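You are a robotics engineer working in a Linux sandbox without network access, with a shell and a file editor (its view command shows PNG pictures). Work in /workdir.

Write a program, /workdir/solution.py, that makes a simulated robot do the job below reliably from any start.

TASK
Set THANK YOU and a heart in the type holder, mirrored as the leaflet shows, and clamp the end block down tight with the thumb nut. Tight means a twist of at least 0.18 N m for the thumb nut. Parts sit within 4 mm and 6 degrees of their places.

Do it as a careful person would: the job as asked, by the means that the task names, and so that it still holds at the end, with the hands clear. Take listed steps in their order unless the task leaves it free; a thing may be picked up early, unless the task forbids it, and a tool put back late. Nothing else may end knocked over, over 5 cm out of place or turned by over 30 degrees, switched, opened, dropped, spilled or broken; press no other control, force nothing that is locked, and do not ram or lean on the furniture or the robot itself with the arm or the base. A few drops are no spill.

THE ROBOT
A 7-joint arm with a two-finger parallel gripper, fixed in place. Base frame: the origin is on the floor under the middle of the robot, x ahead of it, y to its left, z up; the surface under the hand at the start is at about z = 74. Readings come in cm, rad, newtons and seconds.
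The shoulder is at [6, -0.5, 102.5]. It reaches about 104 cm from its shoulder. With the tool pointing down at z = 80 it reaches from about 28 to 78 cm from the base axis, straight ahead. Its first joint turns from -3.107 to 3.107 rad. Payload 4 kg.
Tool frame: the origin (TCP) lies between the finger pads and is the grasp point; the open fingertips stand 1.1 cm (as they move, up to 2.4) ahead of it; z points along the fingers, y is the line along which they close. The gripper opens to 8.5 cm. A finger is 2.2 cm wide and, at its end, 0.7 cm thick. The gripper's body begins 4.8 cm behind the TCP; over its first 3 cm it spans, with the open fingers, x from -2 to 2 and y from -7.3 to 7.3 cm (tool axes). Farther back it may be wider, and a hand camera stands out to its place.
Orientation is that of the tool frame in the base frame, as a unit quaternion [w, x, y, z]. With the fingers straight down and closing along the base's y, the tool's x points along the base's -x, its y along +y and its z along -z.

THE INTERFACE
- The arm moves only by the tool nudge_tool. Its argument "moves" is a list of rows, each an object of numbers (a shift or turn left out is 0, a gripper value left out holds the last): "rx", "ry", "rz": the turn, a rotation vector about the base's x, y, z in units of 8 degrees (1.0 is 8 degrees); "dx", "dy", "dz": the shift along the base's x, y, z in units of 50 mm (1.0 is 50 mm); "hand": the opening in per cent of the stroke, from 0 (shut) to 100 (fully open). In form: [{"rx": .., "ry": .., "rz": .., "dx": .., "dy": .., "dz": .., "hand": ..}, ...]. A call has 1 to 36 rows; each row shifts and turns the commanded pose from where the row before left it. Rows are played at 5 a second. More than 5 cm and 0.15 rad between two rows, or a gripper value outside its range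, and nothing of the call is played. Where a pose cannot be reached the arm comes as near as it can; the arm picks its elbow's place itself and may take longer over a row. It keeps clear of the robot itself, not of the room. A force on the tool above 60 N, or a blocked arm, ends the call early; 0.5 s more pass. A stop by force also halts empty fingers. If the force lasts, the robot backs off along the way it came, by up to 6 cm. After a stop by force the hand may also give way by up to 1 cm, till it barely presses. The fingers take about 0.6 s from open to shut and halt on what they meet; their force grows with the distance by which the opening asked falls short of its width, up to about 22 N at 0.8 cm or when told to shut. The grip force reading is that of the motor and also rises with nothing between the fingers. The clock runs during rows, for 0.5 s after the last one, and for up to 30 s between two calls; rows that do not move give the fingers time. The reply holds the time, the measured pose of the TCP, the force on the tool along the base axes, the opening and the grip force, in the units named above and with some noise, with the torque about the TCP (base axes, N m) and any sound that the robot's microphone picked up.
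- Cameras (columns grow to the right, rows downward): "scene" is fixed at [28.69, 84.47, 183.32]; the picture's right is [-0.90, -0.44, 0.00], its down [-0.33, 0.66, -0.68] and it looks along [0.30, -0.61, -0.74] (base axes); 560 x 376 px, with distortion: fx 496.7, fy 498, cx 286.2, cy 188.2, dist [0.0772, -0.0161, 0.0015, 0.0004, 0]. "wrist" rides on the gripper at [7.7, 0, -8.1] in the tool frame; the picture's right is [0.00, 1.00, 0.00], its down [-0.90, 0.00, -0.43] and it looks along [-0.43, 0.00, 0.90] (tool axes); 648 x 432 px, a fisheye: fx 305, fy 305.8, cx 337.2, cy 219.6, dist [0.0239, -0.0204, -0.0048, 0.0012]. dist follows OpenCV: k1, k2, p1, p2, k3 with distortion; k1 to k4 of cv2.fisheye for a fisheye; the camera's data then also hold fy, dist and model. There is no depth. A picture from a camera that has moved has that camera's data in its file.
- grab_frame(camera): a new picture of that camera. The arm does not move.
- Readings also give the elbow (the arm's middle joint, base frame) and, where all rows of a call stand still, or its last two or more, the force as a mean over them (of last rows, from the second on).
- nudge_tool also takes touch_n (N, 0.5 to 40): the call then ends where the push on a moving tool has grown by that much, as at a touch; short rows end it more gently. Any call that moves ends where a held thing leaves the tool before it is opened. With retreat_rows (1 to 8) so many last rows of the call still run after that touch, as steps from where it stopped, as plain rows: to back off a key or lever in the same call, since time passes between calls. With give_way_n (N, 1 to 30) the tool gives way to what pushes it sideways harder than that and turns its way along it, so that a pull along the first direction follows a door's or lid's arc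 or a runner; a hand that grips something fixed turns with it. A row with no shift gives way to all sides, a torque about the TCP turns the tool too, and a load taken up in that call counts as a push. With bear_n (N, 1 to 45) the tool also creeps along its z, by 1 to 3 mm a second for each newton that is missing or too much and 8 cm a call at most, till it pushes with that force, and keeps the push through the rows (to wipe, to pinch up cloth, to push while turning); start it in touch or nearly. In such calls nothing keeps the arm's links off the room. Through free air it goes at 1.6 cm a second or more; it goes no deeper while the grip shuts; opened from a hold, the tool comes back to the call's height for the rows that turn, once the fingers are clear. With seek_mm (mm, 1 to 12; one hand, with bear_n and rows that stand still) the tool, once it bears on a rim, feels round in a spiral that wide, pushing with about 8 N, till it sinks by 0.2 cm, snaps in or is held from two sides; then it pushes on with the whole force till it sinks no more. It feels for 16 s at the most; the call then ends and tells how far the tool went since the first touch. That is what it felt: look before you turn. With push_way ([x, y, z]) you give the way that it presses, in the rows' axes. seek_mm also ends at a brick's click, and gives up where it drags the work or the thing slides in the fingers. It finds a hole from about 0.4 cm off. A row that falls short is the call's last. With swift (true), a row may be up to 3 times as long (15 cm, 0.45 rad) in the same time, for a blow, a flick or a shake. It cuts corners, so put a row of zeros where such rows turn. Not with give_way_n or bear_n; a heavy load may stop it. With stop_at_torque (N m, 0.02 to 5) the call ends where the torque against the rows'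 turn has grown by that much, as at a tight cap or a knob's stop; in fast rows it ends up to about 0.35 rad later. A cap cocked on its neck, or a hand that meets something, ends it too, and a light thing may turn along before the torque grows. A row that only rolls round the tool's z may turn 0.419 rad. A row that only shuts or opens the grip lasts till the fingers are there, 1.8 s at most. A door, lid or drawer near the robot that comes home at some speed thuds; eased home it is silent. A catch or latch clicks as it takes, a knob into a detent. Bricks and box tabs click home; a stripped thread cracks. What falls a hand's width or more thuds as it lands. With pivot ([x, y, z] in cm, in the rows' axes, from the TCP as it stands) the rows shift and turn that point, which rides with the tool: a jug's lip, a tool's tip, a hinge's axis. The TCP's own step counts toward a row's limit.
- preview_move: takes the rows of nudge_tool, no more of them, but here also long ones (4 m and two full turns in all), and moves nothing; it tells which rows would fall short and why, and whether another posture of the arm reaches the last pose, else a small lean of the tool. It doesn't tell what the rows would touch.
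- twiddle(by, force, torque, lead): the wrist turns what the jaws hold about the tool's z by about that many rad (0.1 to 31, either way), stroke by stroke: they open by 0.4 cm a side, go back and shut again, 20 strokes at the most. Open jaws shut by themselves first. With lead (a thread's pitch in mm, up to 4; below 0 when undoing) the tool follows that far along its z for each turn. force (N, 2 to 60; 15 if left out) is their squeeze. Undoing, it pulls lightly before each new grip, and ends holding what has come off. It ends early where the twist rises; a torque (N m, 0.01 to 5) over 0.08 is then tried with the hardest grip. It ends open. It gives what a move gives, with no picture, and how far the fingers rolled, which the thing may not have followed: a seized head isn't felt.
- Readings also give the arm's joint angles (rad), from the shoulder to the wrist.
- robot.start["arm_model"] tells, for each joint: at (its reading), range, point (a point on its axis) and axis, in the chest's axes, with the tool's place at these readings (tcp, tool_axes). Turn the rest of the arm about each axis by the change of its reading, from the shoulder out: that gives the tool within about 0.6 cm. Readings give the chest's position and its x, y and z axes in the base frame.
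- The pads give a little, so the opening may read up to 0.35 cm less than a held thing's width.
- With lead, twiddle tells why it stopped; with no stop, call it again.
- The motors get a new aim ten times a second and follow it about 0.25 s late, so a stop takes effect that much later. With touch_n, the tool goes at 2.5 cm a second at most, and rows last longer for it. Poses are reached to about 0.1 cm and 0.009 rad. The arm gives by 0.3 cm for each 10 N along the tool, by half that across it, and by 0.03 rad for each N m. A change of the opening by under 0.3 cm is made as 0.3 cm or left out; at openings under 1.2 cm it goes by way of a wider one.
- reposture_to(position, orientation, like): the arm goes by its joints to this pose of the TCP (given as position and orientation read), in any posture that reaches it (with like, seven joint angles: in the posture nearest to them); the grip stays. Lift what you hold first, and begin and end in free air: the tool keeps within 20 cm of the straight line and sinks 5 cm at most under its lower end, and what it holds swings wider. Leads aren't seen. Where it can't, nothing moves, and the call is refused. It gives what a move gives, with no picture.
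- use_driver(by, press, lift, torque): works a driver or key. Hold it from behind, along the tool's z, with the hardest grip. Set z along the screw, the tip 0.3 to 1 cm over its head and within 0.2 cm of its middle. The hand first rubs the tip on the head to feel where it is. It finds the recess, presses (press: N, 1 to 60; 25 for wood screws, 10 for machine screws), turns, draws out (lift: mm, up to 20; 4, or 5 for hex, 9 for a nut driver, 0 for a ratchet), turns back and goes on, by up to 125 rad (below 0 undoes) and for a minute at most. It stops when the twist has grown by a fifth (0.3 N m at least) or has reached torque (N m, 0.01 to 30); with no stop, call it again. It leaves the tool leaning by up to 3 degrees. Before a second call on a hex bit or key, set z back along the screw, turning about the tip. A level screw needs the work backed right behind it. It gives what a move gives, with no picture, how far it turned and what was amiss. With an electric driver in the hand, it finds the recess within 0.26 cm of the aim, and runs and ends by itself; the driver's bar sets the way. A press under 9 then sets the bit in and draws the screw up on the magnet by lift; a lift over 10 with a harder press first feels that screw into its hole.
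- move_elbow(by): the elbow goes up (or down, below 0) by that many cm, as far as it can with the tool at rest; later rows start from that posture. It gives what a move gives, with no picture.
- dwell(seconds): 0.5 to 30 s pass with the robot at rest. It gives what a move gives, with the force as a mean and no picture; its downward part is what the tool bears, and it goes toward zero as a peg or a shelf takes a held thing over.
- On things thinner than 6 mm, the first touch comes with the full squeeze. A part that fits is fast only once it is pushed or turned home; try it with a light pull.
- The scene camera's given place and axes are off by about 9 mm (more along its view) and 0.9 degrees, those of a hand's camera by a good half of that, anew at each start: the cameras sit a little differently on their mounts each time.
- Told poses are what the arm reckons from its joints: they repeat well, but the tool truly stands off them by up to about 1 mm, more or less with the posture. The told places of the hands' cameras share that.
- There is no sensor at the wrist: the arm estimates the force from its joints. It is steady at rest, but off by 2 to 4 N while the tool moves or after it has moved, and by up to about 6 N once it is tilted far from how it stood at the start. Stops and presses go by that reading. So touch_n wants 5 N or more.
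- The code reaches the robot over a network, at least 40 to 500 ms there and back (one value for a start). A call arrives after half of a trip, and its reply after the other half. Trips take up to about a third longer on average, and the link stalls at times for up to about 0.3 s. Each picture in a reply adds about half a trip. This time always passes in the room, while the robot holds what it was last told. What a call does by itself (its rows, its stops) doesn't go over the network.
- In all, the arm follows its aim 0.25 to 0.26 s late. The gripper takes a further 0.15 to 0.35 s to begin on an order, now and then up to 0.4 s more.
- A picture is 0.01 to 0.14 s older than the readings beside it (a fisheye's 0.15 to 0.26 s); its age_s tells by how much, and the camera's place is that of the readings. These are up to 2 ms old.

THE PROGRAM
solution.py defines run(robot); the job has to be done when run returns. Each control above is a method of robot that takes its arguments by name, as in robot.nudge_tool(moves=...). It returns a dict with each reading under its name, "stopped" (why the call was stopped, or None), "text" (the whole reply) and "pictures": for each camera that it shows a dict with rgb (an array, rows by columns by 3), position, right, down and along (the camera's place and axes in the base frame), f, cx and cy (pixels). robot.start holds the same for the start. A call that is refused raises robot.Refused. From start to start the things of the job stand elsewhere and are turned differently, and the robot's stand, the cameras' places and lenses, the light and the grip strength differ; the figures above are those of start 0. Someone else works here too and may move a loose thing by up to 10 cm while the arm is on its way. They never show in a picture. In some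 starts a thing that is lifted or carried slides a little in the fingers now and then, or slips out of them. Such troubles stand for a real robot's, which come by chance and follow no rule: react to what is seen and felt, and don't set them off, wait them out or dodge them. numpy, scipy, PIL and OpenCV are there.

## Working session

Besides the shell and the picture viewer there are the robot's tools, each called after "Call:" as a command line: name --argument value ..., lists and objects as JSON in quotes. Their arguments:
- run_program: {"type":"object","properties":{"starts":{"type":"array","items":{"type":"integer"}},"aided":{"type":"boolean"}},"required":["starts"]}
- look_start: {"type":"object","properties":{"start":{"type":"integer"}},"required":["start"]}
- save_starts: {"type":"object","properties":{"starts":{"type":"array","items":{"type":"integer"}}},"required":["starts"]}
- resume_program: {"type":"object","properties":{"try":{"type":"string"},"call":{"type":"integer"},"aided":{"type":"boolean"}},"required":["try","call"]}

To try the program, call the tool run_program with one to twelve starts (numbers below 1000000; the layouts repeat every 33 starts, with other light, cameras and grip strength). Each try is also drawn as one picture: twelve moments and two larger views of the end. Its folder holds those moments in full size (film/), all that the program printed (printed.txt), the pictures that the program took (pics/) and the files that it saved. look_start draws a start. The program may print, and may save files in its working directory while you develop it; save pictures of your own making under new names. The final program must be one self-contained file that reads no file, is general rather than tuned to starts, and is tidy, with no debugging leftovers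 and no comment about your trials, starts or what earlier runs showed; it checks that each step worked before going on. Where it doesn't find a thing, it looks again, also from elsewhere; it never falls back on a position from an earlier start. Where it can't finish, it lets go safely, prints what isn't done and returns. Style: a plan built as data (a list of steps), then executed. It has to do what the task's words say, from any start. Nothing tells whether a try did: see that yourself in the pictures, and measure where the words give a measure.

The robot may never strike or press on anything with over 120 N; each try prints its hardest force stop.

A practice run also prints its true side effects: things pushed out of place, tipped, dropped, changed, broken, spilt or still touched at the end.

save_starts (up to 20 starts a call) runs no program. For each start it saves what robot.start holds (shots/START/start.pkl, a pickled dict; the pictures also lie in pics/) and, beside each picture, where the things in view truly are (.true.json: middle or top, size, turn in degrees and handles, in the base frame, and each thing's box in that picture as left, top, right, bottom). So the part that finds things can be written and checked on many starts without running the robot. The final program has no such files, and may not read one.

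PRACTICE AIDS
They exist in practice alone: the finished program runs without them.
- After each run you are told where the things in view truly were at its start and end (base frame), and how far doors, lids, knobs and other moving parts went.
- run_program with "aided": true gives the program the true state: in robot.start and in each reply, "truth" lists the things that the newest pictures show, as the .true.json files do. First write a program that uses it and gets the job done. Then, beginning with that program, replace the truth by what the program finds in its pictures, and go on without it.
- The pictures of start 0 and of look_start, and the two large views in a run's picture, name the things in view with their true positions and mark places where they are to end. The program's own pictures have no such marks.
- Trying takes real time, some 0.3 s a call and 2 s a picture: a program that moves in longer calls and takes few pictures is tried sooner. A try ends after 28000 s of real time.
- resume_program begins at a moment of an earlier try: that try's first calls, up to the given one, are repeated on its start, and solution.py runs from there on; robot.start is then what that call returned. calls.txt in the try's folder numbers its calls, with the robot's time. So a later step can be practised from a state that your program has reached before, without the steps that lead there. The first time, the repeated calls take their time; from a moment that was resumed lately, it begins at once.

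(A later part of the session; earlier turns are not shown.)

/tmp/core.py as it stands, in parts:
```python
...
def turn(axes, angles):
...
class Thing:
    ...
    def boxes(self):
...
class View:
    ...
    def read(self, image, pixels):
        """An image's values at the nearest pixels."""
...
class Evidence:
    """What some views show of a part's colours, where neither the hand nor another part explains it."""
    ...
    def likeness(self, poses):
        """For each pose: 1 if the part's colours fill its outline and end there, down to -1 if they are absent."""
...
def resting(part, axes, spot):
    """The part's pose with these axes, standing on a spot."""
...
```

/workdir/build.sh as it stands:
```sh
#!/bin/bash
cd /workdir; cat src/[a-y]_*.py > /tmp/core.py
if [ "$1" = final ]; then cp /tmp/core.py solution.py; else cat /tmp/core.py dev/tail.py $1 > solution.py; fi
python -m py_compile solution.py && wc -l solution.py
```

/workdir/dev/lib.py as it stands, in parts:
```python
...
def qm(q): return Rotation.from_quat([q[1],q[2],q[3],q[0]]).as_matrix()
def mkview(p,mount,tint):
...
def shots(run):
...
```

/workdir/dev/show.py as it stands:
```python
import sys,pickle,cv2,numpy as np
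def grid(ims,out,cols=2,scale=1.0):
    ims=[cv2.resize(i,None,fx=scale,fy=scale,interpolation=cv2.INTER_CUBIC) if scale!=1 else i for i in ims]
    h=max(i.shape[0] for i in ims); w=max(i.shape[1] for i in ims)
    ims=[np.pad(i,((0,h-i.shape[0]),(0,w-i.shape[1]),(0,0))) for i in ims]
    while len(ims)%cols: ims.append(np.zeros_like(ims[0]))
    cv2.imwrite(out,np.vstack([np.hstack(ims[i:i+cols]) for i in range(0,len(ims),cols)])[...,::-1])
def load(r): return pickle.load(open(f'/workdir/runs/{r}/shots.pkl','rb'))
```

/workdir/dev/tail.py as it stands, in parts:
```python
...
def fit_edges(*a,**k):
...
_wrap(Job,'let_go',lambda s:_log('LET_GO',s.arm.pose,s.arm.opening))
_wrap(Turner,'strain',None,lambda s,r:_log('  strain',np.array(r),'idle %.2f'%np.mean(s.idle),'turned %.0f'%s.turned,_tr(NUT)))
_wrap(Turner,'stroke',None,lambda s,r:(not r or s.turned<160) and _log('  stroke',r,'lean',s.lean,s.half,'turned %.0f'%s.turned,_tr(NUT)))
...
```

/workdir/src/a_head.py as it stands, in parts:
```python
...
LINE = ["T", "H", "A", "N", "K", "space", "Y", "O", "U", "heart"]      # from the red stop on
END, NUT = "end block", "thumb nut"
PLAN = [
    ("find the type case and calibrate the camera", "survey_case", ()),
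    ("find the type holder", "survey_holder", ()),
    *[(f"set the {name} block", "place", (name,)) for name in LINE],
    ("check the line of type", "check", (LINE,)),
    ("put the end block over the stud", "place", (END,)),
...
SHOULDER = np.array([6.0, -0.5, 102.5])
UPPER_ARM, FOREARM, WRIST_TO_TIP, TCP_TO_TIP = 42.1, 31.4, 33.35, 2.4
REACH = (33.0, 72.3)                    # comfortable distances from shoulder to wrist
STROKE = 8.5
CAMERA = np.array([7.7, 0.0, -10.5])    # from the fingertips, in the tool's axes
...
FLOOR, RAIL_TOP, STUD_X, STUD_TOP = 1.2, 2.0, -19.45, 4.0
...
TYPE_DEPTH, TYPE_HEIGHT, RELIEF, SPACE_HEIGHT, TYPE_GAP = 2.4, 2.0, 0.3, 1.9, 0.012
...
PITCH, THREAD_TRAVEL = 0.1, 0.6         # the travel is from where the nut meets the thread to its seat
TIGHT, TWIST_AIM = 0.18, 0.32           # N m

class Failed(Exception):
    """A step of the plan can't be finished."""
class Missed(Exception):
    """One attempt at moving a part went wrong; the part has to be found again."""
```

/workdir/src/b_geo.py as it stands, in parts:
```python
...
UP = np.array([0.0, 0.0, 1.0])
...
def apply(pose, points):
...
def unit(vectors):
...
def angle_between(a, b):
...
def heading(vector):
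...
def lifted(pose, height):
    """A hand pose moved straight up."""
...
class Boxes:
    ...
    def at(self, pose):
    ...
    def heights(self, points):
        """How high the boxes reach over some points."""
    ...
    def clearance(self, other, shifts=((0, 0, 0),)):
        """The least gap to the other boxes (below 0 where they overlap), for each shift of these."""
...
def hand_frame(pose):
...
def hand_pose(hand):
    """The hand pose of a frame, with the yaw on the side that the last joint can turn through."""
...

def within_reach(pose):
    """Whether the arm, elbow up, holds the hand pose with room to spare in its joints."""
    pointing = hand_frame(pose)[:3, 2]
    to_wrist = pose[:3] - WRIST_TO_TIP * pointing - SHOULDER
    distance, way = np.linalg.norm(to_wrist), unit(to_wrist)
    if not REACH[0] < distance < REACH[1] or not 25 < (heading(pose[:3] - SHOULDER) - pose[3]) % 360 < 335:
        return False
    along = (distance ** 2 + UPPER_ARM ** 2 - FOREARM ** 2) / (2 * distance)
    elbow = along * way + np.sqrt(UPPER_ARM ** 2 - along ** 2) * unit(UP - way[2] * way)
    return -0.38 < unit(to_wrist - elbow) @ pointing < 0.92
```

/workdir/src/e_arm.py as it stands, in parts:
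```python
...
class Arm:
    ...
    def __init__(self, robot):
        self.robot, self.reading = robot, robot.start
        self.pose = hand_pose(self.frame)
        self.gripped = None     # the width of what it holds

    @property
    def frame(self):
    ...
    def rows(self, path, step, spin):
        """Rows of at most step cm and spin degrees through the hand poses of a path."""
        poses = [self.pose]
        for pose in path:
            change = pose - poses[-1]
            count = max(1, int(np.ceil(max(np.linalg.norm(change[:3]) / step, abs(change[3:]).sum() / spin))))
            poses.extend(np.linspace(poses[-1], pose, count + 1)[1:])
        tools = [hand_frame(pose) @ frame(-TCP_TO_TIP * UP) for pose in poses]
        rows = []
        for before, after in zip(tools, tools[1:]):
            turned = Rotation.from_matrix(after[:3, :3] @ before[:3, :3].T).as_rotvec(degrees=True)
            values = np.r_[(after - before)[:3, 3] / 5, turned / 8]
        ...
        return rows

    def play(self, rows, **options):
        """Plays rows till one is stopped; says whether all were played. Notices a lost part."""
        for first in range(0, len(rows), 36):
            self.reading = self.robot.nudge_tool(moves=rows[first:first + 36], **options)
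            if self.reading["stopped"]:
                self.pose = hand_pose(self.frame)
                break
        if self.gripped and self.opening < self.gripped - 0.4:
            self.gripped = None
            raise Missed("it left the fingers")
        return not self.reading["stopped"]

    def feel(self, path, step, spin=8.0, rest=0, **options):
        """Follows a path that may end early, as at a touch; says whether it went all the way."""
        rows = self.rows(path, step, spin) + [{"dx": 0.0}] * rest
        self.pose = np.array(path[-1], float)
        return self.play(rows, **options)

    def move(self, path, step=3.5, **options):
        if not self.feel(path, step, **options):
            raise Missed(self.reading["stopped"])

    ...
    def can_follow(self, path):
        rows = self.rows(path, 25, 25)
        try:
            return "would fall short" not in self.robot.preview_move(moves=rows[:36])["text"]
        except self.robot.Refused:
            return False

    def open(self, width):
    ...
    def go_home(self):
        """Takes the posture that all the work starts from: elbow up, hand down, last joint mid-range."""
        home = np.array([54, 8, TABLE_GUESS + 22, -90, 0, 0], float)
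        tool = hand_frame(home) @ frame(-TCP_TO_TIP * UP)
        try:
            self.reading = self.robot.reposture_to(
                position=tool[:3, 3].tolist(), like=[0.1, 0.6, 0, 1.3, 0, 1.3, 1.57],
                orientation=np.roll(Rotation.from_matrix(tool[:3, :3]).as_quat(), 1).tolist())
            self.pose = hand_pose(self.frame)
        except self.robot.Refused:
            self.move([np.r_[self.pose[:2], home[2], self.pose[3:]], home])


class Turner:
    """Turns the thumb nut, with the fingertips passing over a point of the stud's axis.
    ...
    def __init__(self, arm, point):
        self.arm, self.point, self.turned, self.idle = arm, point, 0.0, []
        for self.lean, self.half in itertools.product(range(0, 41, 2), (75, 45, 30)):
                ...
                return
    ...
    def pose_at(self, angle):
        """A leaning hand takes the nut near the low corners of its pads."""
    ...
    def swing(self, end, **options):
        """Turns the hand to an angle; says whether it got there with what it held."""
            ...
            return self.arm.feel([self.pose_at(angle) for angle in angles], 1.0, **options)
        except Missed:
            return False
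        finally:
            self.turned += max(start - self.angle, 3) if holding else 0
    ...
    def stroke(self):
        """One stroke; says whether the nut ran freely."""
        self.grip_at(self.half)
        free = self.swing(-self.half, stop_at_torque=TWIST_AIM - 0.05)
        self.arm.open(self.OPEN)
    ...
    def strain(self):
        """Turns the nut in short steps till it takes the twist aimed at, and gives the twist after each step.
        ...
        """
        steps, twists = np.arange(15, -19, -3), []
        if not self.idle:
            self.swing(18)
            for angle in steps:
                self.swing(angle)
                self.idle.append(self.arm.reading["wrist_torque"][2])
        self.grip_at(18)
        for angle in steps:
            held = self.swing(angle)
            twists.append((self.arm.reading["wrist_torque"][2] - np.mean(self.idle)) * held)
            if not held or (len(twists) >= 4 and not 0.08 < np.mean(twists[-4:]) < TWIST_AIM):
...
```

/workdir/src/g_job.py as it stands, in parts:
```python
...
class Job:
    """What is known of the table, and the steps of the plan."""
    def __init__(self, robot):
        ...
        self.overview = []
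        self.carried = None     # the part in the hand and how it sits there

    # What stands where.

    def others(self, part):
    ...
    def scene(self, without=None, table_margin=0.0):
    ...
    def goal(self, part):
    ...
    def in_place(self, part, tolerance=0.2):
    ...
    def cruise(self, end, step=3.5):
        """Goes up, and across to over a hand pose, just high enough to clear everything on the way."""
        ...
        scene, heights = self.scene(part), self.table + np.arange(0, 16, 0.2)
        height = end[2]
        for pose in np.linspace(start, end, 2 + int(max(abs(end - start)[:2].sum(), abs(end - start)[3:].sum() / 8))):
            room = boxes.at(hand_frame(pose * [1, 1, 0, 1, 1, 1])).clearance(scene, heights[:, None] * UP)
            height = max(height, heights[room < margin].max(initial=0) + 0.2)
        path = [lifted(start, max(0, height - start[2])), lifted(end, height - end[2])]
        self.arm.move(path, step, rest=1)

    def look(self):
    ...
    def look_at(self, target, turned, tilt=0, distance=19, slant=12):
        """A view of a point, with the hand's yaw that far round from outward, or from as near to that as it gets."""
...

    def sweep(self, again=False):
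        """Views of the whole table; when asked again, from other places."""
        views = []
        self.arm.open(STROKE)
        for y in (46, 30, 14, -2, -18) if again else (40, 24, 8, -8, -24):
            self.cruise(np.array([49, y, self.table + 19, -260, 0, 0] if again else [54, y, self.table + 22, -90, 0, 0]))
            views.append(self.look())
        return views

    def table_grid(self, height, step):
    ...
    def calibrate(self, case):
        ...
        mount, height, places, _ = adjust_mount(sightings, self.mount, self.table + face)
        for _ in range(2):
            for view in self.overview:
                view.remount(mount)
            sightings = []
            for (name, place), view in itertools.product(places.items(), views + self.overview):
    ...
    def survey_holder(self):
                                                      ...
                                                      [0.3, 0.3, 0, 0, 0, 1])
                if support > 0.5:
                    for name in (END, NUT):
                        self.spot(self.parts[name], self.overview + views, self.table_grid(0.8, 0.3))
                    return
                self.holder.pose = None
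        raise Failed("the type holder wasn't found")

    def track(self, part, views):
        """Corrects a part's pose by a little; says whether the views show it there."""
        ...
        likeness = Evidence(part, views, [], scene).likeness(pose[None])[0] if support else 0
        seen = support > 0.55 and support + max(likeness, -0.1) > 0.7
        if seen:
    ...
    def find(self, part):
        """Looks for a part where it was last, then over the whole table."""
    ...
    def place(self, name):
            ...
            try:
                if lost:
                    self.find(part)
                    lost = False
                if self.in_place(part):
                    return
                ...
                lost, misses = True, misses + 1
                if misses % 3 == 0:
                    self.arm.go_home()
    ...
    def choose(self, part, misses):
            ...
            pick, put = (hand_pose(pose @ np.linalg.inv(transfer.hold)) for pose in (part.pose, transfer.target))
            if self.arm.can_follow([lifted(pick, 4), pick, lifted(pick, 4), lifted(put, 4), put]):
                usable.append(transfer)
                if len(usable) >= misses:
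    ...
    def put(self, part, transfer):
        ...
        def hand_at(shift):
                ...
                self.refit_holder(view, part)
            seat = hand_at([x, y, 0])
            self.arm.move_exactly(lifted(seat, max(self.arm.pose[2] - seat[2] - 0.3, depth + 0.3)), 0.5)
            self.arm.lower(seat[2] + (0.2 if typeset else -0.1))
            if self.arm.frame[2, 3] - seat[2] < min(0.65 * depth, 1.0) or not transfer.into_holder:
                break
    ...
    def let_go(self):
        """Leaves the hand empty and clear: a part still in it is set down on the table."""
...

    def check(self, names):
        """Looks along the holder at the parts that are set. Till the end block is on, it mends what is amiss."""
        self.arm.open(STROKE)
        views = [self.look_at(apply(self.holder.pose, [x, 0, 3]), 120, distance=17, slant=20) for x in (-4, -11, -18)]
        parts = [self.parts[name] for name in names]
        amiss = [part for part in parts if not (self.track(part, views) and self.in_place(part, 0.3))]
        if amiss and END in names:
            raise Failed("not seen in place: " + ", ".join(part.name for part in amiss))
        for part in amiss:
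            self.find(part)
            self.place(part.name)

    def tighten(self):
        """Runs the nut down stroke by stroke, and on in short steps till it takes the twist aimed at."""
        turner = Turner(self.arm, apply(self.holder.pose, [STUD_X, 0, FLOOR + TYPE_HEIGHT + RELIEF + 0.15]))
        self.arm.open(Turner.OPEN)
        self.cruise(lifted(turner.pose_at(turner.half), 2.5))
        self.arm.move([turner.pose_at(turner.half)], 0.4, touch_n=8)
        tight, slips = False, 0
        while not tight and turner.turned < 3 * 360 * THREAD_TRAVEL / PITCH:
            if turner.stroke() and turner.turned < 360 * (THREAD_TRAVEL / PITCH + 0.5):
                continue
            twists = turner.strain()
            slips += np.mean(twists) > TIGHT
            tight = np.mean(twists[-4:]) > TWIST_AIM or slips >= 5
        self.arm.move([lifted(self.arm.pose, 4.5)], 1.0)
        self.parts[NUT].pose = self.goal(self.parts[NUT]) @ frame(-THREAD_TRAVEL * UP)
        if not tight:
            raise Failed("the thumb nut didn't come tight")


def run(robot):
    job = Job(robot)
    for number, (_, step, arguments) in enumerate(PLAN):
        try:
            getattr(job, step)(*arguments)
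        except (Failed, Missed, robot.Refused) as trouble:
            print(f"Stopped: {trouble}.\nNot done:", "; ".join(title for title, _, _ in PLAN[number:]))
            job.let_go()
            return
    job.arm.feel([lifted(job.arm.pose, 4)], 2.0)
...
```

```bash
cd /workdir && cp -r src /tmp/src_before_014 && python - <<'EOF'
import re
def sub(path, old, new):
    s=open(path).read()
    assert s.count(old)==1, (path, old, s.count(old))
    open(path,'w').write(s.replace(old,new))

sub('src/a_head.py','''REACH = (33.0, 72.3)                    # comfortable distances from shoulder to wrist
''','''REACH, FULL_REACH = (33.0, 72.3), 73.0  # from shoulder to wrist: for work, and in passing
''')
sub('src/a_head.py','TIGHT, TWIST_AIM = 0.18, 0.32 ','TIGHT, TWIST_AIM = 0.18, 0.34 ')
sub('src/a_head.py','"""One attempt at moving a part went wrong; the part has to be found again."""','"""One attempt went wrong; it can be made again after a new look."""')

s=open('src/b_geo.py').read()
s=s[:s.index('def within_reach')]+'''def shoulder_to_wrist(pose):
    return pose[:3] - WRIST_TO_TIP * hand_frame(pose)[:3, 2] - SHOULDER


def within_reach(pose, farthest=REACH[1]):
    """Whether the arm, elbow up, holds the hand pose with room to spare in its joints."""
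    to_wrist = shoulder_to_wrist(pose)
    distance, way = np.linalg.norm(to_wrist), unit(to_wrist)
    if not REACH[0] < distance < farthest or not 25 < (heading(pose[:3] - SHOULDER) - pose[3]) % 360 < 335:
        return False
    along = (distance ** 2 + UPPER_ARM ** 2 - FOREARM ** 2) / (2 * distance)
    elbow = along * way + np.sqrt(UPPER_ARM ** 2 - along ** 2) * unit(UP - way[2] * way)
    return -0.38 < unit(to_wrist - elbow) @ hand_frame(pose)[:3, 2] < 0.92


def drawn_in(pose):
    """The hand pose, drawn level toward the shoulder if it lies beyond the arm's reach."""
    to_wrist = shoulder_to_wrist(pose)
    excess = np.linalg.norm(to_wrist[:2]) - np.sqrt(FULL_REACH ** 2 - to_wrist[2] ** 2)
    return pose - np.r_[max(0, excess) * unit(to_wrist[:2]), 0, 0, 0, 0]


def spaced(path, step, spin):
    """Hand poses along a path, at most step cm and spin degrees apart."""
    poses = [path[0]]
    for pose in path[1:]:
        change = pose - poses[-1]
        count = max(1, int(np.ceil(max(np.linalg.norm(change[:3]) / step, abs(change[3:]).sum() / spin))))
        poses.extend(np.linspace(poses[-1], pose, count + 1)[1:])
    return poses


def route(start, end):
    """A path between two hand poses: straight if the joints allow it, else with the hand upright on the way."""
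    if all(within_reach(drawn_in(pose), FULL_REACH + 0.1) for pose in spaced([start, end], 3, 10)[1:-1]):
        return [start, end]
    return [start, np.r_[start[:4], 0, 0], np.r_[end[:4], 0, 0], end]

'''
open('src/b_geo.py','w').write(s)

p='src/e_arm.py'
sub(p,'''        self.gripped = None     # the width of what it holds
''','''        self.gripped = None     # the width of what it holds
        self.astray = False     # whether it has fallen short of a pose since it last took its home posture
''')
sub(p,'''        """Rows of at most step cm and spin degrees through the hand poses of a path."""
        poses = [self.pose]
        for pose in path:
            change = pose - poses[-1]
            count = max(1, int(np.ceil(max(np.linalg.norm(change[:3]) / step, abs(change[3:]).sum() / spin))))
            poses.extend(np.linspace(poses[-1], pose, count + 1)[1:])
        tools = [hand_frame(pose) @ frame(-TCP_TO_TIP * UP) for pose in poses]
''','''        """Rows of about step cm and spin degrees through the hand poses of a path, kept within reach."""
        poses = [self.pose] + [drawn_in(pose) for pose in spaced([self.pose, *path], step, spin)[1:]]
        tools = [hand_frame(pose) @ frame(-TCP_TO_TIP * UP) for pose in spaced(poses, 1.3 * step, 1.02 * spin)]
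''')
sub(p,'''        """Plays rows till one is stopped; says whether all were played. Notices a lost part."""
        for first in range(0, len(rows), 36):
            self.reading = self.robot.nudge_tool(moves=rows[first:first + 36], **options)
            if self.reading["stopped"]:
                self.pose = hand_pose(self.frame)
                break
        if self.gripped and self.opening < self.gripped - 0.4:
            self.gripped = None
            raise Missed("it left the fingers")
        return not self.reading["stopped"]
''','''        """Plays rows till one is stopped; says whether the hand got to their end. Notices a lost part."""
        for first in range(0, len(rows), 36):
            self.reading = self.robot.nudge_tool(moves=rows[first:first + 36], **options)
            if self.reading["stopped"]:
                break
        arrived = not self.reading["stopped"]
        if arrived and (np.linalg.norm(self.frame[:3, 3] - self.pose[:3]) > 1.0
                        or angle_between(self.frame, hand_frame(self.pose)) > 5):
            arrived, self.astray = False, True
        if not arrived:
            self.pose = hand_pose(self.frame)
        if self.gripped and self.opening < self.gripped - 0.4:
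            self.gripped = None
            raise Missed("a part left the fingers")
        return arrived
''')
sub(p,"self.pose = np.array(path[-1], float)\n","self.pose = drawn_in(path[-1])\n")
sub(p,'raise Missed(self.reading["stopped"])','raise Missed(self.reading["stopped"] or "the arm fell short of a pose")')
sub(p,'''        rows = self.rows(path, 25, 25)
        try:
            return "would fall short" not in self.robot.preview_move(moves=rows[:36])["text"]
''','''        try:
            return "would fall short" not in self.robot.preview_move(moves=self.rows(path, 20, 20)[:36])["text"]
''')
sub(p,'''        tool = hand_frame(home) @ frame(-TCP_TO_TIP * UP)
        try:
''','''        tool = hand_frame(home) @ frame(-TCP_TO_TIP * UP)
        if self.pose[2] < home[2] - 1:
            self.feel([lifted(self.pose, home[2] - self.pose[2])], 3.0)
        self.astray = False
        try:
''')
sub(p,"self.move([np.r_[self.pose[:2], home[2], self.pose[3:]], home])","self.feel(route(self.pose, home)[1:], 3.0)")
sub(p,"self.arm, self.point, self.turned, self.idle = arm, point, 0.0, []","self.arm, self.point, self.turned = arm, point, 0.0")
sub(p,'''        steps, twists = np.arange(15, -19, -3), []
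        if not self.idle:
            self.swing(18)
            for angle in steps:
                self.swing(angle)
                self.idle.append(self.arm.reading["wrist_torque"][2])
''','''        steps, idle, twists = np.arange(15, -19, -3), [], []
        self.swing(18)
        for angle in steps:
            self.swing(angle)
            idle.append(self.arm.reading["wrist_torque"][2])
''')
sub(p,"np.mean(self.idle)","np.mean(idle)")
sub(p,"stop_at_torque=TWIST_AIM - 0.05","stop_at_torque=1.5 * TIGHT")

p='src/g_job.py'
sub(p,'''        self.carried = None     # the part in the hand and how it sits there
''','''        self.carried = None     # the part in the hand and how it sits there
        self.holder_lost = False
''')
sub(p,'''        height = end[2]
        for pose in np.linspace(start, end, 2 + int(max(abs(end - start)[:2].sum(), abs(end - start)[3:].sum() / 8))):
            room = boxes.at(hand_frame(pose * [1, 1, 0, 1, 1, 1])).clearance(scene, heights[:, None] * UP)
            height = max(height, heights[room < margin].max(initial=0) + 0.2)
        path = [lifted(start, max(0, height - start[2])), lifted(end, height - end[2])]
        self.arm.move(path, step, rest=1)
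''','''        path, height = route(start, end), end[2]
        for pose in map(drawn_in, spaced(path, 0.8, 8)):
            room = boxes.at(hand_frame(lifted(pose, -pose[2]))).clearance(scene, heights[:, None] * UP)
            height = max(height, heights[room < margin].max(initial=0) + 0.2)
        path = [lifted(pose, max(0, height - pose[2])) for pose in path]
        self.arm.move(path, step, rest=1)
''')
sub(p,'''            self.cruise(np.array([49, y, self.table + 19, -260, 0, 0] if again else [54, y, self.table + 22, -90, 0, 0]))
''','''            x, height, yaw = (49, 19, -260) if again else (54, 22, -90)
            self.cruise(np.array([x, y, self.table + height, yaw, 0, 0]))
''')
sub(p,'''    def sweep(self, again=False):''','''    def look_round(self, place):
        """Views of a point from four sides."""
        self.arm.open(STROKE)
        rounds = (60, 135, 215, 295) if self.arm.pose[3] > heading(place - SHOULDER) - 180 else (295, 215, 135, 60)
        return [self.look_at(place, turned, distance=20, slant=27) for turned in rounds]

    def sweep(self, again=False):''')
sub(p,'''        self.arm.open(STROKE)
        for _ in range(2):
            place = np.array([*place[:2], self.table + 1.5])
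            rounds = (60, 135, 215, 295) if self.arm.pose[3] > heading(place - SHOULDER) - 180 else (295, 215, 135, 60)
            views = [self.look_at(place, turned, distance=20, slant=27) for turned in rounds]
''','''        for _ in range(2):
            place = np.array([*place[:2], self.table + 1.5])
            views = self.look_round(place)
''')
sub(p,'''    def track(self, part, views):''','''    def find_holder_again(self):
        """Finds a holder that has been moved, with what is set in it."""
        seats = {part: np.linalg.inv(self.holder.pose) @ part.pose for part in self.others(None)
                 if part.name in LINE + [END, NUT] and self.in_place(part, 0.4)}
        self.overview = self.sweep()
        self.survey_holder()
        self.holder_lost = False
        for part, seat in seats.items():
            part.pose = self.holder.pose @ seat

    def track(self, part, views):''')
sub(p,'''            try:
                if lost:
                    self.find(part)
''','''            try:
                if self.holder_lost:
                    self.find_holder_again()
                if lost:
                    self.find(part)
''')
sub(p,"if misses % 3 == 0:","if self.arm.astray or misses % 3 == 0:")
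sub(p,'''            if self.arm.can_follow([lifted(pick, 4), pick, lifted(pick, 4), lifted(put, 4), put]):
''','''            over_pick, over_put = lifted(pick, 4), lifted(put, 4)
            if self.arm.can_follow([*route(self.arm.pose, over_pick)[1:], pick, *route(over_pick, over_put), put]):
''')
sub(p,'''            seat = hand_at([x, y, 0])
''','''            seat = hand_at([x, y, 0])
            if np.linalg.norm(shoulder_to_wrist(seat)) > FULL_REACH:
                raise Missed(f"the {part.name} has slid too far in the fingers")
''')
sub(p,'''        if support > 0.5:
            self.holder.pose = pose

''','''        if support > 0.5:
            self.holder.pose = pose
        elif support < 0.3:
            self.holder_lost = True
            raise Missed("the type holder isn't where it was")

''')
s=open(p).read()
a=s.index('    def check(self, names):')
s=s[:a]+'''    def check(self, names):
        """Looks along the holder at the parts that are set, and mends what is amiss in the line."""
        self.arm.open(STROKE)
        views = [self.look_at(apply(self.holder.pose, [x, 0, 3]), 120, distance=17, slant=20) for x in (-4, -11, -18)]
        for part in map(self.parts.get, names):
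            if not (self.track(part, views) or self.track(part, self.look_round(part.centre))):
                self.find(part)
            if not self.in_place(part, 0.28):
                if part.name not in LINE:
                    raise Failed(f"the {part.name} isn't in its place")
                self.place(part.name)

    def tighten(self):
        """Runs the nut down stroke by stroke, and on in short steps till it takes the twist aimed at."""
        turner = Turner(self.arm, apply(self.holder.pose, [STUD_X, 0, FLOOR + TYPE_HEIGHT + RELIEF + 0.15]))
        self.arm.open(Turner.OPEN)
        self.cruise(lifted(turner.pose_at(turner.half), 2.5))
        self.arm.move([turner.pose_at(turner.half)], 0.4, touch_n=8)
        run_down = 360 * THREAD_TRAVEL / PITCH
        tight, stalls, slips = False, 0, 0
        while not tight and turner.turned < 3 * run_down:
            stalls = 0 if turner.stroke() else stalls + 1
            if stalls + (turner.turned > 0.9 * run_down) + (turner.turned > 1.1 * run_down) >= 2:
                twists = turner.strain()
                slips += np.mean(twists) > TIGHT
                tight = np.mean(twists[-4:]) > TWIST_AIM or slips >= 5
        self.arm.move([lifted(self.arm.pose, 4.5)], 1.0)
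        self.parts[NUT].pose = self.goal(self.parts[NUT]) @ frame(-THREAD_TRAVEL * UP)
        if not tight:
            raise Failed("the thumb nut didn't come tight")

    def carry_out(self, step, arguments):
        """Does a step of the plan; after a mishap, again from the home posture."""
        for _ in range(2):
            try:
                return getattr(self, step)(*arguments)
            except (Missed, self.arm.robot.Refused):
                self.let_go()
                self.arm.go_home()
        return getattr(self, step)(*arguments)


def run(robot):
    job = Job(robot)
    for number, (_, step, arguments) in enumerate(PLAN):
        try:
            job.carry_out(step, arguments)
        except (Failed, Missed, robot.Refused) as trouble:
            print(f"Stopped: {trouble}.\\nNot done:", "; ".join(title for title, _, _ in PLAN[number:]))
            job.let_go()
            return
    job.arm.feel([lifted(job.arm.pose, 4)], 2.0)
    print("The line is set and the thumb nut is tight.")
'''
open(p,'w').write(s)
sub(p,'''        except Missed:
            pass
''','''        except (Missed, self.arm.robot.Refused):
            self.arm.pose = hand_pose(self.arm.frame)
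''')
sub('dev/tail.py',"'idle %.2f'%np.mean(s.idle),","")
EOF
./build.sh; cat /tmp/t12.py; cat /tmp/t15.py; cat /tmp/t5.py
```

```text
1490 solution.py
import re,glob,numpy as np
np.set_printoptions(suppress=True,precision=2,linewidth=200)
for d in sorted(glob.glob('/workdir/runs/013_*')):
    L=open(d+'/log.txt').read()
    hs=[float(x) for x in re.findall(r'  holder \[.*\] (\S+)\n',L)]
    tr=np.array([[float(a),float(b)] for a,b in re.findall(r'track \S+ True sup (\S+) lk (\S+)',L)])
    er=np.array([[float(x) for x in m.split()] for m in re.findall(r'release err \[(.*?)\]',L)])
    print(d[-7:],'holder sup',min(hs),np.median(hs),'track',np.percentile(tr[:,0],[0,10,50]),'rel',abs(er).max(0),'slides',[x for x in re.findall(r' d \[ *\S+ +\S+ +(\S+) *\]',L) if abs(float(x))>0.15])
import re,glob,sys,numpy as np
np.set_printoptions(suppress=True,precision=2,linewidth=200)
for d in sorted(glob.glob('/workdir/runs/'+sys.argv[1]+'*')):
    name='';rows=[]
    for l in open(d+'/log.txt'):
        if 'PLACE' in l: name=l.split()[2]; k=0
        m=re.search(r'hold \[.*?\] d \[(.*?)\] ang (\S+) est \[(.*?)\] TRUE \[(.*?)\] y\S+ t(\d+)',l)
        if m:
            dd=np.array(m[1].split(),float); e=np.array(m[3].split(),float)-np.array(m[4].split(','),float); e[2]+=0.17*(name not in('space','end','thumb'))
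            rows.append((name,dd,e,m[2],m[5]))
    med=np.median([r[2] for r in rows],0); print(d[-7:],med,[f"{n} d{dd[2]:.2f} e{e-med} a{a}/{t}" for n,dd,e,a,t in rows if abs(e-med).max()>0.2 and e[2]>-5])
exec(open('/workdir/dev/lib.py').read())
import time
np.set_printoptions(suppress=True,precision=2,linewidth=200)
src=open('/workdir/src/f_plan.py').read().replace("            yield transfer\n","            transfer.cost=cost; yield transfer\n").replace("yield 6 + 6","yield 20 + 6")
exec(src)
class R:
    start={'position':[50,0,100],'orientation':[0,0.707,0.707,0],'width':8.5}
for st in range(33):
    T=truth(st); J=Job(R()); h=T['type holder']['centre']
    if h is None or END not in T or NUT not in T: print(st,'--'); continue
    J.holder.pose=frame([h[0],h[1]-10.3,74],turn('z',-90))
    for n,p in J.parts.items():
        if n in LINE: p.pose=J.goal(p)
        elif n in (END,NUT): p.pose=resting(p,turn('z',T[n]['yaw']),np.array([*T[n]['centre'][:2],74]))
    out=[]
    for n in [END,NUT]:
        p=J.parts[n]
        for k in range(3):
            r=next(transfers(p,J.goal(p),J.free_spot(p),J.scene(p,0.2),J.overhang),None)
            if r is None: out.append('NONE'); break
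            a=hand_pose(p.pose@np.linalg.inv(r.hold)); b=hand_pose(r.target@np.linalg.inv(r.hold))
            out.append(f"{n[:3]} {a[:2].round()} y{a[3]:.0f}>{b[3]:.0f} t{a[5]:.0f} z{b[2]:.1f} c{r.cost:.1f}"); p.pose=r.target
            if r.into_holder: break
    print(st,J.goal(p)[:2,3].round(),' | '.join(out),J.nut_poses()[0](0)[5],J.nut_poses()[1])
```

```bash
cd /workdir && cat > /tmp/t16.py <<'EOF'
exec(open('/workdir/dev/lib.py').read())
class R:
    start={'position':[50,0,100],'orientation':[0,0.707,0.707,0],'width':8.5}
def job_of(p):
    J=Job(R()); J.table=p['table']; J.mount=p['mount']; J.tint=p['tint']
    for t in (J.holder,J.case,*J.parts.values()): t.pose=p['poses'][t.name]
    return J
def score(J,part,pose,views):
    sc=J.scene(part); q,s=fit_edges(part,pose,views,sc,[0.3,0.3,0,0,0,5]); return s,Evidence(part,views,[],sc).likeness(q[None])[0],np.linalg.norm(q[:3,3]-pose[:3,3])
if __name__=='__main__':
  for run in sys.argv[1:]:
    S=shots(run); good=[];bad=[];goodput=[]
    for i,p in enumerate(S):
        tag=p['tag'].split(' ',1)
        if tag[0] not in('pick','place') or p['carried']: continue
        J=job_of(p); part=J.parts[tag[1]]
        if part.pose is None: continue
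        v=mkview(p,p['mount'],p['tint'])
        g=score(J,part,part.pose,[v])
        if tag[0]=='place': goodput.append((part.name,g))
        else: good.append((part.name,g))
        if g[0]<0.5: continue
        foot=part.centre-UP*part.size[2]/2
        for nm,ax in (('z90',turn('z',90)),('z180',turn('z',180)),('x90',turn('x',90)),('y90',turn('y',90)),('x180',turn('x',180)),('shift',None)):
            if ax is not None and min(angle_between(ax,s) for s in part.symmetries)<5: continue
            pose=frame([0.9,0.9,0])@part.pose if ax is None else resting(part,part.pose[:3,:3]@ax,foot)
            bad.append((part.name+nm,score(J,part,pose,[v])))
    f=lambda L:' '.join(f"{n}:{s:.2f}/{l:.2f}" for n,(s,l,d) in L)
    print(run,'\n pick',f(sorted(good,key=lambda x:x[1][0])[:5]),'\n put ',f(sorted(goodput,key=lambda x:x[1][0])[:5]),'\n bad ',f(sorted(bad,key=lambda x:-x[1][0]-max(x[1][1],-0.1))[:9]))
EOF
python /tmp/t16.py 013_start20 013_start3 013_start19 013_start15 013_start16 013_start29 013_start9 013_start17
```

```text
013_start20 
 pick heart:0.72/0.74 Y:0.73/0.89 A:0.73/0.86 A:0.75/0.90 space:0.79/0.98 
 put  thumb nut:0.68/0.11 A:0.71/0.86 heart:0.73/0.47 Y:0.75/0.66 space:0.75/0.95 
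 bad  Tz180:0.76/0.73 Hx180:0.86/0.60 Nx180:0.87/0.56 Kx180:0.85/0.50 Nx180:0.59/0.74 Tz180:0.66/0.66 Kx180:0.58/0.61 Tx180:0.87/0.31 spacey90:0.60/0.53
013_start3 
 pick space:0.53/0.73 Y:0.69/0.86 U:0.75/0.72 A:0.77/0.81 K:0.81/0.88 
 put  Y:0.69/0.48 A:0.77/0.83 heart:0.80/0.63 O:0.81/0.64 K:0.81/0.72 
 bad  Tz180:0.73/0.73 Tz180:0.65/0.78 Tx180:0.80/0.57 Hx180:0.80/0.55 Nx180:0.86/0.47 Hx180:0.57/0.54 Kx180:0.77/0.33 Oz90:0.52/0.52 spacex90:0.50/0.54
013_start19 
 pick thumb nut:0.69/0.65 heart:0.77/0.85 A:0.86/0.94 K:0.88/0.96 Y:0.88/0.97 
 put  heart:0.71/0.68 thumb nut:0.73/0.47 space:0.81/1.00 A:0.85/0.83 end block:0.85/0.28 
 bad  Tz180:0.75/0.82 Tz180:0.76/0.78 Nx180:0.78/0.58 Kx180:0.87/0.47 Uz180:0.67/0.66 Nx180:0.84/0.47 Hx180:0.78/0.53 Yx180:0.75/0.52 Tx180:0.66/0.57
013_start15 
 pick thumb nut:0.73/0.86 space:0.86/1.00 Y:0.88/0.97 heart:0.89/0.94 A:0.90/0.93 
 put  thumb nut:0.69/0.59 A:0.80/0.86 end block:0.82/0.10 heart:0.85/0.85 Y:0.85/0.75 
 bad  Tz180:0.77/0.82 Tz180:0.75/0.82 Nx180:0.92/0.62 Tx180:0.89/0.57 Kx180:0.89/0.56 Nx180:0.75/0.66 Uz180:0.64/0.71 Ux180:0.90/0.43 Hx180:0.83/0.50
013_start16 
 pick thumb nut:0.61/0.84 Y:0.80/0.94 heart:0.80/0.88 K:0.81/0.96 A:0.83/0.91 
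 put  thumb nut:0.57/0.48 heart:0.71/0.82 Y:0.79/0.79 A:0.79/0.89 K:0.81/0.84 
 bad  Tz180:0.74/0.83 Nx180:0.95/0.58 Tz180:0.73/0.80 Hx180:0.87/0.62 Kx180:0.93/0.54 Ux180:0.91/0.53 Nx180:0.64/0.72 Tx180:0.77/0.57 Uz180:0.63/0.69
013_start29 
 pick end block:0.00/-1.00 thumb nut:0.68/0.86 A:0.78/0.89 U:0.80/0.85 H:0.80/0.93 
 put  thumb nut:0.67/0.57 Y:0.72/0.76 end block:0.78/0.16 A:0.80/0.84 heart:0.82/0.84 
 bad  Tz180:0.72/0.73 Tz180:0.72/0.73 Nx180:0.94/0.49 Ux180:0.89/0.49 Kx180:0.87/0.50 Tx180:0.78/0.52 Hx180:0.81/0.48 Nx180:0.66/0.61 Uz180:0.69/0.57
013_start9 
 pick space:0.75/0.95 Y:0.79/0.74 Y:0.87/0.93 heart:0.89/0.91 K:0.90/0.94 
 put  A:0.81/0.84 Y:0.81/0.73 space:0.81/0.98 heart:0.84/0.79 Y:0.86/0.75 
 bad  Tz180:0.77/0.77 Tz180:0.76/0.77 Nx180:0.73/0.67 Nx180:0.86/0.54 Hx180:0.84/0.53 Tx180:0.75/0.58 Kx180:0.91/0.42 Tx180:0.82/0.50 Uz180:0.65/0.67
013_start17 
 pick thumb nut:0.74/0.71 K:0.88/0.82 heart:0.89/0.87 Y:0.91/0.96 end block:0.91/0.88 
 put  thumb nut:0.00/0.00 thumb nut:0.00/0.00 thumb nut:0.00/0.00 thumb nut:0.00/0.00 thumb nut:0.00/0.00 
 bad  Tz180:0.76/0.81 Nx180:0.90/0.57 Tz180:0.69/0.77 Ux180:0.87/0.57 Nx180:0.77/0.67 Hx180:0.82/0.58 Uz180:0.70/0.67 Tx180:0.84/0.53 Yx180:0.78/0.56
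```

```bash
cd /workdir && sed -i 's/seen = support > 0.55 and support/seen = support > 0.45 and support/' src/g_job.py && python /tmp/t15.py 013 && for r in 20 3 19 15 16 29; do echo == $r; sed -n '/PLACE end block/,/TIGHTEN/p' runs/013_start$r/log.txt | grep -E "hold |STOP|choose" | grep -v preview | sed -E 's/ +/ /g' | cut -c1-150; done
```

```text
start15 [-0.09 -0.11 -0.15] []
start16 [ 0.02  0.04 -0.21] ['T d-0.04 e[-0.02  0.06  0.21] a0.2/0', 'space d-0.31 e[0.03 0.21 0.3 ] a1.2/5', 'O d0.00 e[-0.02  0.24 -0.02] a0.0/0', 'O d0.00 e[-0.04  0.24  0.04] a0.0/0', 'U d0.00 e[ 0.09  0.22 -0.04] a0.0/0', 'U d0.00 e[-0.12  0.2  -0.05] a0.0/0', 'heart d0.00 e[-0.03  0.21 -0.1 ] a0.0/0', 'end d0.00 e[ 0.04  0.21 -0.19] a0.0/0']
start17 [ 0.05 -0.18 -0.13] []
start19 [-0.02 -0.06 -0.03] ['K d-0.02 e[-0.05  0.07 -0.2 ] a0.0/0', 'heart d0.00 e[-0.05  0.3  -0.01] a0.0/0', 'heart d0.00 e[0.   0.28 0.03] a0.0/0', 'thumb d0.00 e[ 0.01  0.27 -0.13] a0.0/0', 'thumb d0.00 e[ 0.02  0.21 -0.14] a0.0/0']
start20 [ 0.04 -0.14 -0.15] ['T d-0.03 e[-0.03  0.13  0.2 ] a0.3/0', 'end d0.00 e[ 0.17  0.21 -0.24] a0.0/0', 'end d0.00 e[ 0.13  0.04 -0.23] a0.0/3', 'end d0.03 e[-0.11 -0.02  0.24] a0.1/0', 'end d0.02 e[0.   0.22 0.18] a2.7/0']
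start29 [ 0.08 -0.11 -0.08] ['end d-0.03 e[-0.03  0.08 -0.35] a0.0/0']
_start3 [-0.04 -0.   -0.15] ['space d0.26 e[ 0.05 -0.12 -0.24] a1.0/2']
_start9 [ 0.05 -0.09 -0.15] ['heart d0.00 e[-0.11  0.37 -0.1 ] a0.0/0', 'heart d0.00 e[-0.03  0.34 -0.08] a0.0/0']
== 20
[418] choose [ 84.18 32.29 74.82 -163.55 0.68 22.5 ] -> [ 53.92 22.96 74.99 -213.98 0. 20.02] False w 3.4 hold [-0. 0. 0.2]
[428] hold [-0. 0. 0.2] d [0. 0. 0.] ang 0.0 est [84.41 32.17 74.41] TRUE [84.2, 32.1, 74.8] y107.0 t0
[435] hold [-0. 0. 0.2] d [0. 0. 0.] ang 0.0 est [54.17 22.9 78.82] TRUE [54.0, 23.0, 79.2] y56.0 t3
[437] call 235 STOP row 36: the force on the tool changed by as muc [53.31, 23.48, 76.89] [-1.3, 2.7, 0.8] []
[448] choose [ 53.83 23. 75.38 -303.85 0. 22.5 ] -> [ 72.99 36.43 76.58 -90.08 0. 22.5 ] True w 2.4 hold [-0.3 0. 0.5]
[458] hold [-0.19 -0.04 0.53] d [ 0.11 -0.04 0.03] ang 0.1 est [53.83 22.94 74.89] TRUE [53.9, 23.1, 74.8] y56.0 t0
[465] hold [-0.3 0.02 0.55] d [-0.11 0.05 0.02] ang 2.7 est [73.04 36.28 79.63] TRUE [73.0, 36.2, 79.6] y-90.0 t0
[476] choose [ 79.29 58.32 75.16 -128.38 0. 45. ] -> [ 73.45 37.02 78.56 -120.08 0. 45. ] True w 2.62 hold [-0.8 0. -0.3]
[484] hold [-0.77 0.01 -0.28] d [0.03 0.01 0.02] ang 0.0 est [78.76 57.84 74.72] TRUE [78.8, 57.8, 74.8] y11.0 t0
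[489] hold [-0.88 0.03 -0.18] d [-0.11 0.02 0.1 ] ang 0.1 est [73.05 36.36 79.47] TRUE [73.0, 36.4, 79.7] y19.0 t0
[491] call 263 STOP row 10: the force on the tool changed by as muc [72.48, 35.51, 80.16] [-1.7, 2.7, -2.7] []
== 3
[426] choose [ 61.95 37.95 75.45 -98.64 0. 30. ] -> [ 72.98 41.79 76.65 -90.04 -0. 30. ] True w 2.4 hold [-0.7 0. 0.4]
[437] hold [-0.66 -0.04 0.36] d [ 0.04 -0.04 -0.04] ang 0.1 est [61.72 37.55 74.63] TRUE [61.7, 37.5, 74.8] y-99.0 t0
[441] hold [-0.7 -0.03 0.38] d [-0.04 0.01 0.02] ang 0.5 est [72.9 41.35 79.31] TRUE [72.9, 41.3, 79.5] y-91.0 t0
[454] choose [ 80.83 35.33 74.75 -128.23 0. 22.5 ] -> [ 73.39 42.05 78.15 -120.04 0. 22.5 ] True w 2.62 hold [-0.7 0. -0.3]
[463] hold [-0.68 -0.05 -0.28] d [ 0.02 -0.05 0.02] ang 0.1 est [80.21 34.79 74.54] TRUE [80.3, 34.8, 74.8] y-108.0 t1
[467] hold [-0.6 -0.06 -0.3 ] d [ 0.08 -0.01 -0.02] ang 1.2 est [72.96 41.43 79.46] TRUE [73.0, 41.4, 79.7] y-99.0 t1
== 19
[392] choose [ 75.83 59.08 75.68 -133.68 0. 37.5 ] -> [ 68.01 41.57 76.88 -90.04 0. 37.5 ] True w 2.4 hold [-0.7 0. 0.5]
[403] hold [-0.75 0.05 0.48] d [-0.05 0.05 -0.02] ang 0.0 est [75.72 59.1 74.74] TRUE [75.7, 59.2, 74.8] y45.0 t0
[408] hold [-0.89 0.03 0.64] d [-0.14 -0.02 0.16] ang 0.4 est [67.87 41.53 79.28] TRUE [67.9, 41.6, 79.5] y89.0 t0
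[419] choose [ 61.76 53.89 74.69 -97.49 0. 15. ] -> [ 67.99 41.85 78.09 -90.04 0. 15. ] True w 2.62 hold [-0.5 0. -0.3]
[428] hold [-0.5 0. -0.3] d [0. 0. 0.] ang 0.0 est [61.59 53.71 74.64] TRUE [61.6, 53.5, 74.8] y-118.0 t0
[432] hold [-0.5 0. -0.3] d [0. 0. 0.] ang 0.0 est [67.91 41.45 79.43] TRUE [67.9, 41.3, 79.6] y-111.0 t0
[434] call 240 STOP row 10: the force on the tool changed by as muc [67.97, 41.39, 80.22] [1.2, 2.0, 0.9] []
== 15
[426] choose [ 52.55 22.36 75. -156.13 -0. 0. ] -> [ 62.94 26.37 76.2 -90.01 0. 0. ] True w 2.4 hold [ 0. -0. 0.2]
[438] hold [-0.17 0. 0.17] d [-0.17 0. -0.03] ang 0.1 est [52.46 22.12 74.56] TRUE [52.7, 22.2, 74.8] y25.0 t0
[442] hold [-0.14 -0.05 0.19] d [ 0.03 -0.05 0.02] ang 1.2 est [62.97 26.21 79.35] TRUE [63.0, 26.4, 79.6] y90.0 t0
[444] call 219 STOP row 9: the force on the tool changed by as much [63.04, 26.43, 81.13] [1.8, -0.4, 0.3] []
[448] hold [-0.12 -0.06 0.21] d [ 0.02 -0.01 0.02] ang 0.2 est [62.9 26.34 79.6 ] TRUE [63.0, 26.5, 79.9] y90.0 t1
[451] call 224 STOP row 10: the force on the tool changed by as muc [63.05, 26.48, 81.12] [1.1, 0.6, 1.0] []
[455] hold [-0.12 -0.06 0.19] d [ 0.01 0.01 -0.03] ang 0.2 est [63.01 26.4 79.62] TRUE [63.1, 26.6, 79.9] y91.0 t1
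[458] call 229 STOP row 12: the force on the tool changed by as muc [63.16, 26.43, 81.11] [0.3, -0.4, 0.7] []
[462] hold [-0.12 -0.07 0.36] d [-0.01 -0.01 0.17] ang 0.1 est [63.01 26.46 79.4 ] TRUE [63.1, 26.6, 79.7] y90.0 t1
[465] call 234 STOP row 9: the force on the tool changed by as much [63.16, 26.51, 81.33] [1.8, 1.0, 1.9] []
[469] hold [-0.14 -0.03 0.35] d [-0.02 0.04 -0. ] ang 0.2 est [62.9 26.61 79.63] TRUE [63.0, 26.8, 79.9] y90.0 t1
[472] call 239 STOP row 11: the force on the tool changed by as muc [62.96, 26.57, 81.32] [0.4, 0.3, 0.9] []
[476] hold [-0.16 -0.04 0.36] d [-0.01 -0.01 0. ] ang 0.3 est [62.84 26.46 79.62] TRUE [62.9, 26.7, 79.9] y90.0 t1
[479] call 244 STOP row 11: the force on the tool changed by as muc [62.96, 26.53, 81.31] [1.3, 0.3, 0.4] []
[484] hold [-0.15 -0.06 0.37] d [ 0. -0.03 0.01] ang 0.1 est [62.81 26.4 79.57] TRUE [62.9, 26.6, 79.8] y90.0 t0
[485] call 248 STOP row 10: the force on the tool changed by as muc [62.9, 26.5, 81.31] [0.9, 0.2, 1.2] []
[489] hold [-0.15 -0.05 0.35] d [ 0. 0.01 -0.02] ang 0.3 est [62.89 26.28 79.64] TRUE [63.0, 26.5, 79.9] y90.0 t0
[502] choose [ 69.42 31.03 74.4 -103.74 0. 0. ] -> [ 62.93 26.44 77.8 -105.02 0. 0. ] True w 2.62 hold [-0. -0. -0.4]
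[512] hold [-0.03 -0.03 -0.43] d [-0.03 -0.03 -0.03] ang 0.1 est [69.36 31.13 74.75] TRUE [69.4, 31.1, 74.8] y-72.0 t0
[516] hold [-0.03 -0.02 -0.46] d [-0. 0.01 -0.03] ang 0.2 est [62.89 26.55 79.58] TRUE [62.9, 26.5, 79.6] y-74.0 t0
[518] call 267 STOP row 9: the force on the tool changed by as much [62.98, 26.51, 80.68] [-0.3, 1.6, 1.5] []
[523] hold [-0.03 -0.01 -0.45] d [0. 0.01 0.01] ang 0.2 est [62.88 26.36 79.73] TRUE [62.9, 26.3, 79.7] y-74.0 t1
== 16
[502] choose [ 70.42 34.95 75.06 -173.92 0. 7.5 ] -> [ 63.03 26.44 76.26 -89.92 0. 7.5 ] True w 2.4 hold [0. 0. 0.3]
[515] hold [0. 0. 0.3] d [0. 0. 0.] ang 0.0 est [70.6 35.16 74.47] TRUE [70.4, 35.1, 74.8] y6.0 t0
[520] hold [0. 0. 0.3] d [0. 0. 0.] ang 0.0 est [63.16 26.75 79.1 ] TRUE [63.1, 26.5, 79.5] y90.0 t0
[523] call 249 STOP row 28: the force on the tool changed by as muc [63.0, 26.24, 78.58] [1.3, 0.1, 0.5] []
[533] choose [54.1 26.09 74.32 -6.86 0.22 -0. ] -> [ 63.02 26.53 77.86 -59.92 0. 3.81] True w 2.62 hold [ 0. 0. -0.3]
[549] hold [-0.05 -0.01 -0.29] d [-0.05 -0.01 0.01] ang 0.1 est [54.1 26.04 74.58] TRUE [54.1, 26.1, 74.8] y-108.0 t0
[553] hold [-0.05 0.06 -0.3 ] d [ 0. 0.07 -0.01] ang 0.5 est [63.03 26.55 79.55] TRUE [63.0, 26.6, 79.8] y-166.0 t3
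[556] call 263 STOP row 10: the force on the tool changed by as muc [62.97, 26.41, 80.7] [2.4, 0.2, 1.5] []
[561] hold [-0.05 0.04 -0.26] d [-0. -0.02 0.04] ang 0.4 est [63.01 26.41 79.61] TRUE [63.0, 26.4, 79.9] y-167.0 t3
[564] call 268 STOP row 11: the force on the tool changed by as muc [62.95, 26.37, 80.7] [1.9, 0.5, 0.1] []
[569] hold [-0.04 0.04 -0.3 ] d [ 0.01 0. -0.04] ang 0.0 est [63.11 26.5 79.59] TRUE [63.1, 26.5, 79.8] y-166.0 t2
[572] call 273 STOP row 10: the force on the tool changed by as muc [63.0, 26.39, 80.69] [0.6, 0.5, 1.3] []
[577] hold [-0.04 0.03 -0.27] d [ 0. -0.02 0.03] ang 0.1 est [63.01 26.58 79.66] TRUE [63.0, 26.6, 79.9] y-166.0 t2
[580] call 278 STOP row 11: the force on the tool changed by as muc [63.03, 26.44, 80.69] [3.0, 0.2, -0.3] []
[585] hold [-0.03 0.03 -0.25] d [0. 0. 0.01] ang 0.1 est [63.01 26.58 79.6 ] TRUE [63.0, 26.6, 79.9] y-167.0 t2
[588] call 283 STOP row 11: the force on the tool changed by as muc [62.98, 26.47, 80.71] [2.0, 1.3, 1.5] []
[593] hold [-0.03 0.02 -0.32] d [ 0. -0.01 -0.07] ang 0.3 est [62.87 26.61 79.69] TRUE [62.8, 26.6, 79.9] y-166.0 t2
[596] call 288 STOP row 12: the force on the tool changed by as muc [62.89, 26.44, 80.69] [2.4, -0.2, 0.5] []
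[600] hold [-0.02 -0. -0.33] d [ 0.01 -0.02 -0.01] ang 0.1 est [62.93 26.48 79.46] TRUE [62.9, 26.5, 79.7] y-167.0 t2
[604] call 293 STOP row 10: the force on the tool changed by as muc [62.95, 26.4, 80.67] [1.5, 0.1, 0.3] []
[608] hold [-0.01 0.04 -0.32] d [0. 0.04 0.02] ang 0.3 est [62.99 26.35 79.43] TRUE [63.0, 26.3, 79.6] y-166.0 t2
[611] call 298 STOP row 10: the force on the tool changed by as muc [62.96, 26.27, 80.06] [2.3, -0.3, -0.1] []
== 29
[369] choose [ 54.36 32.56 75.02 -176.06 0. 0. ] -> [ 63.1 36.37 76.22 -90.08 0. 0. ] True w 2.4 hold [0. 0. 0.2]
[412] choose [ 47.44 30.53 74.88 -177.56 0. 0. ] -> [ 63.1 36.37 76.22 -90.08 -0. -0.13] True w 2.4 hold [-0. 0. 0.2]
[429] hold [-0.08 0.01 0.17] d [-0.08 0.01 -0.03] ang 0.0 est [47.45 30.27 74.37] TRUE [47.4, 30.3, 74.8] y-177.0 t0
[433] hold [-0.13 0.04 -0.11] d [-0.06 0.03 -0.28] ang 0.7 est [63.32 36.09 79.59] TRUE [63.2, 36.2, 79.7] y-90.0 t0
[435] call 243 STOP row 30: the force on the tool changed by as muc [63.08, 36.47, 78.53] [1.2, -0.7, -1.3] []
[444] choose [ 71.31 19.4 74.42 -81.29 0. 0. ] -> [ 63.1 36.4 77.82 -90.09 0. 0. ] True w 2.62 hold [ 0. -0. -0.4]
[454] hold [-0.16 0.03 -0.42] d [-0.16 0.03 -0.02] ang 0.0 est [71.41 19.49 74.8 ] TRUE [71.3, 19.4, 74.8] y-15.0 t0
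[458] hold [-0.2 0.04 -0.44] d [-0.04 0.01 -0.02] ang 1.7 est [63.11 36.32 79.59] TRUE [63.0, 36.3, 79.6] y-24.0 t0
[460] call 256 STOP row 11: the force on the tool changed by as muc [63.05, 36.66, 80.18] [1.0, 1.1, 0.1] []
```

```bash
cd /workdir && ./build.sh && cat > /tmp/t17.py <<'EOF'
exec(open('/workdir/dev/lib.py').read())
import time
class R:
    class Refused(Exception): pass
    start={'position':[50.5, -20.11, 101.69],'orientation':[0.001, 0.0, 1.0, 0.0],'width':8.5,'stopped':None}
    def __init__(s): s.T=frame(s.start['position'],qm(s.start['orientation'])); s.mx=np.zeros(3); s.n=0; s.bad=0
    def rd(s): return {'position':s.T[:3,3].tolist(),'orientation':np.roll(Rotation.from_matrix(s.T[:3,:3]).as_quat(),1).tolist(),'width':8.5,'stopped':None}
    def nudge_tool(s,moves,**k):
        for m in moves:
            d=5*np.array([m.get(a,0) for a in('dx','dy','dz')]); r=8*np.array([m.get(a,0) for a in('rx','ry','rz')])
            s.T=frame(s.T[:3,3]+d,Rotation.from_rotvec(r,degrees=True).as_matrix()@s.T[:3,:3]); s.n+=1
            p=hand_pose(s.T@frame(2.4*UP)); w=np.linalg.norm(shoulder_to_wrist(p))
            s.mx=np.maximum(s.mx,[np.linalg.norm(d),np.radians(np.linalg.norm(r)),w]); s.bad+=not within_reach(p,73.5)
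        return s.rd()
    def reposture_to(s,position,orientation,like): s.T=frame(position,qm(orientation)); return s.rd()
    def preview_move(s,moves): s.pv=len(moves); return {'text':''}
r=R(); J=Job(r); J.arm.go_home(); rng=np.random.default_rng(0); t=time.time(); n=0; ups=0
while n<200:
    p=np.r_[rng.uniform(45,86),rng.uniform(-10,60),rng.uniform(76,84),0,0,rng.choice([0,0,15,30,45,60,-30])]; p[3]=heading(p[:3]-SHOULDER)-rng.uniform(30,330)
    if not within_reach(p): continue
    n+=1; ups+=len(route(J.arm.pose,p))>2; J.cruise(p)
print(r.mx,r.n,r.bad,ups,time.time()-t)
EOF
python /tmp/t17.py
```

```text
1490 solution.py
[ 4.07  0.14 73.  ] 4081 10 46 4.090073585510254
```

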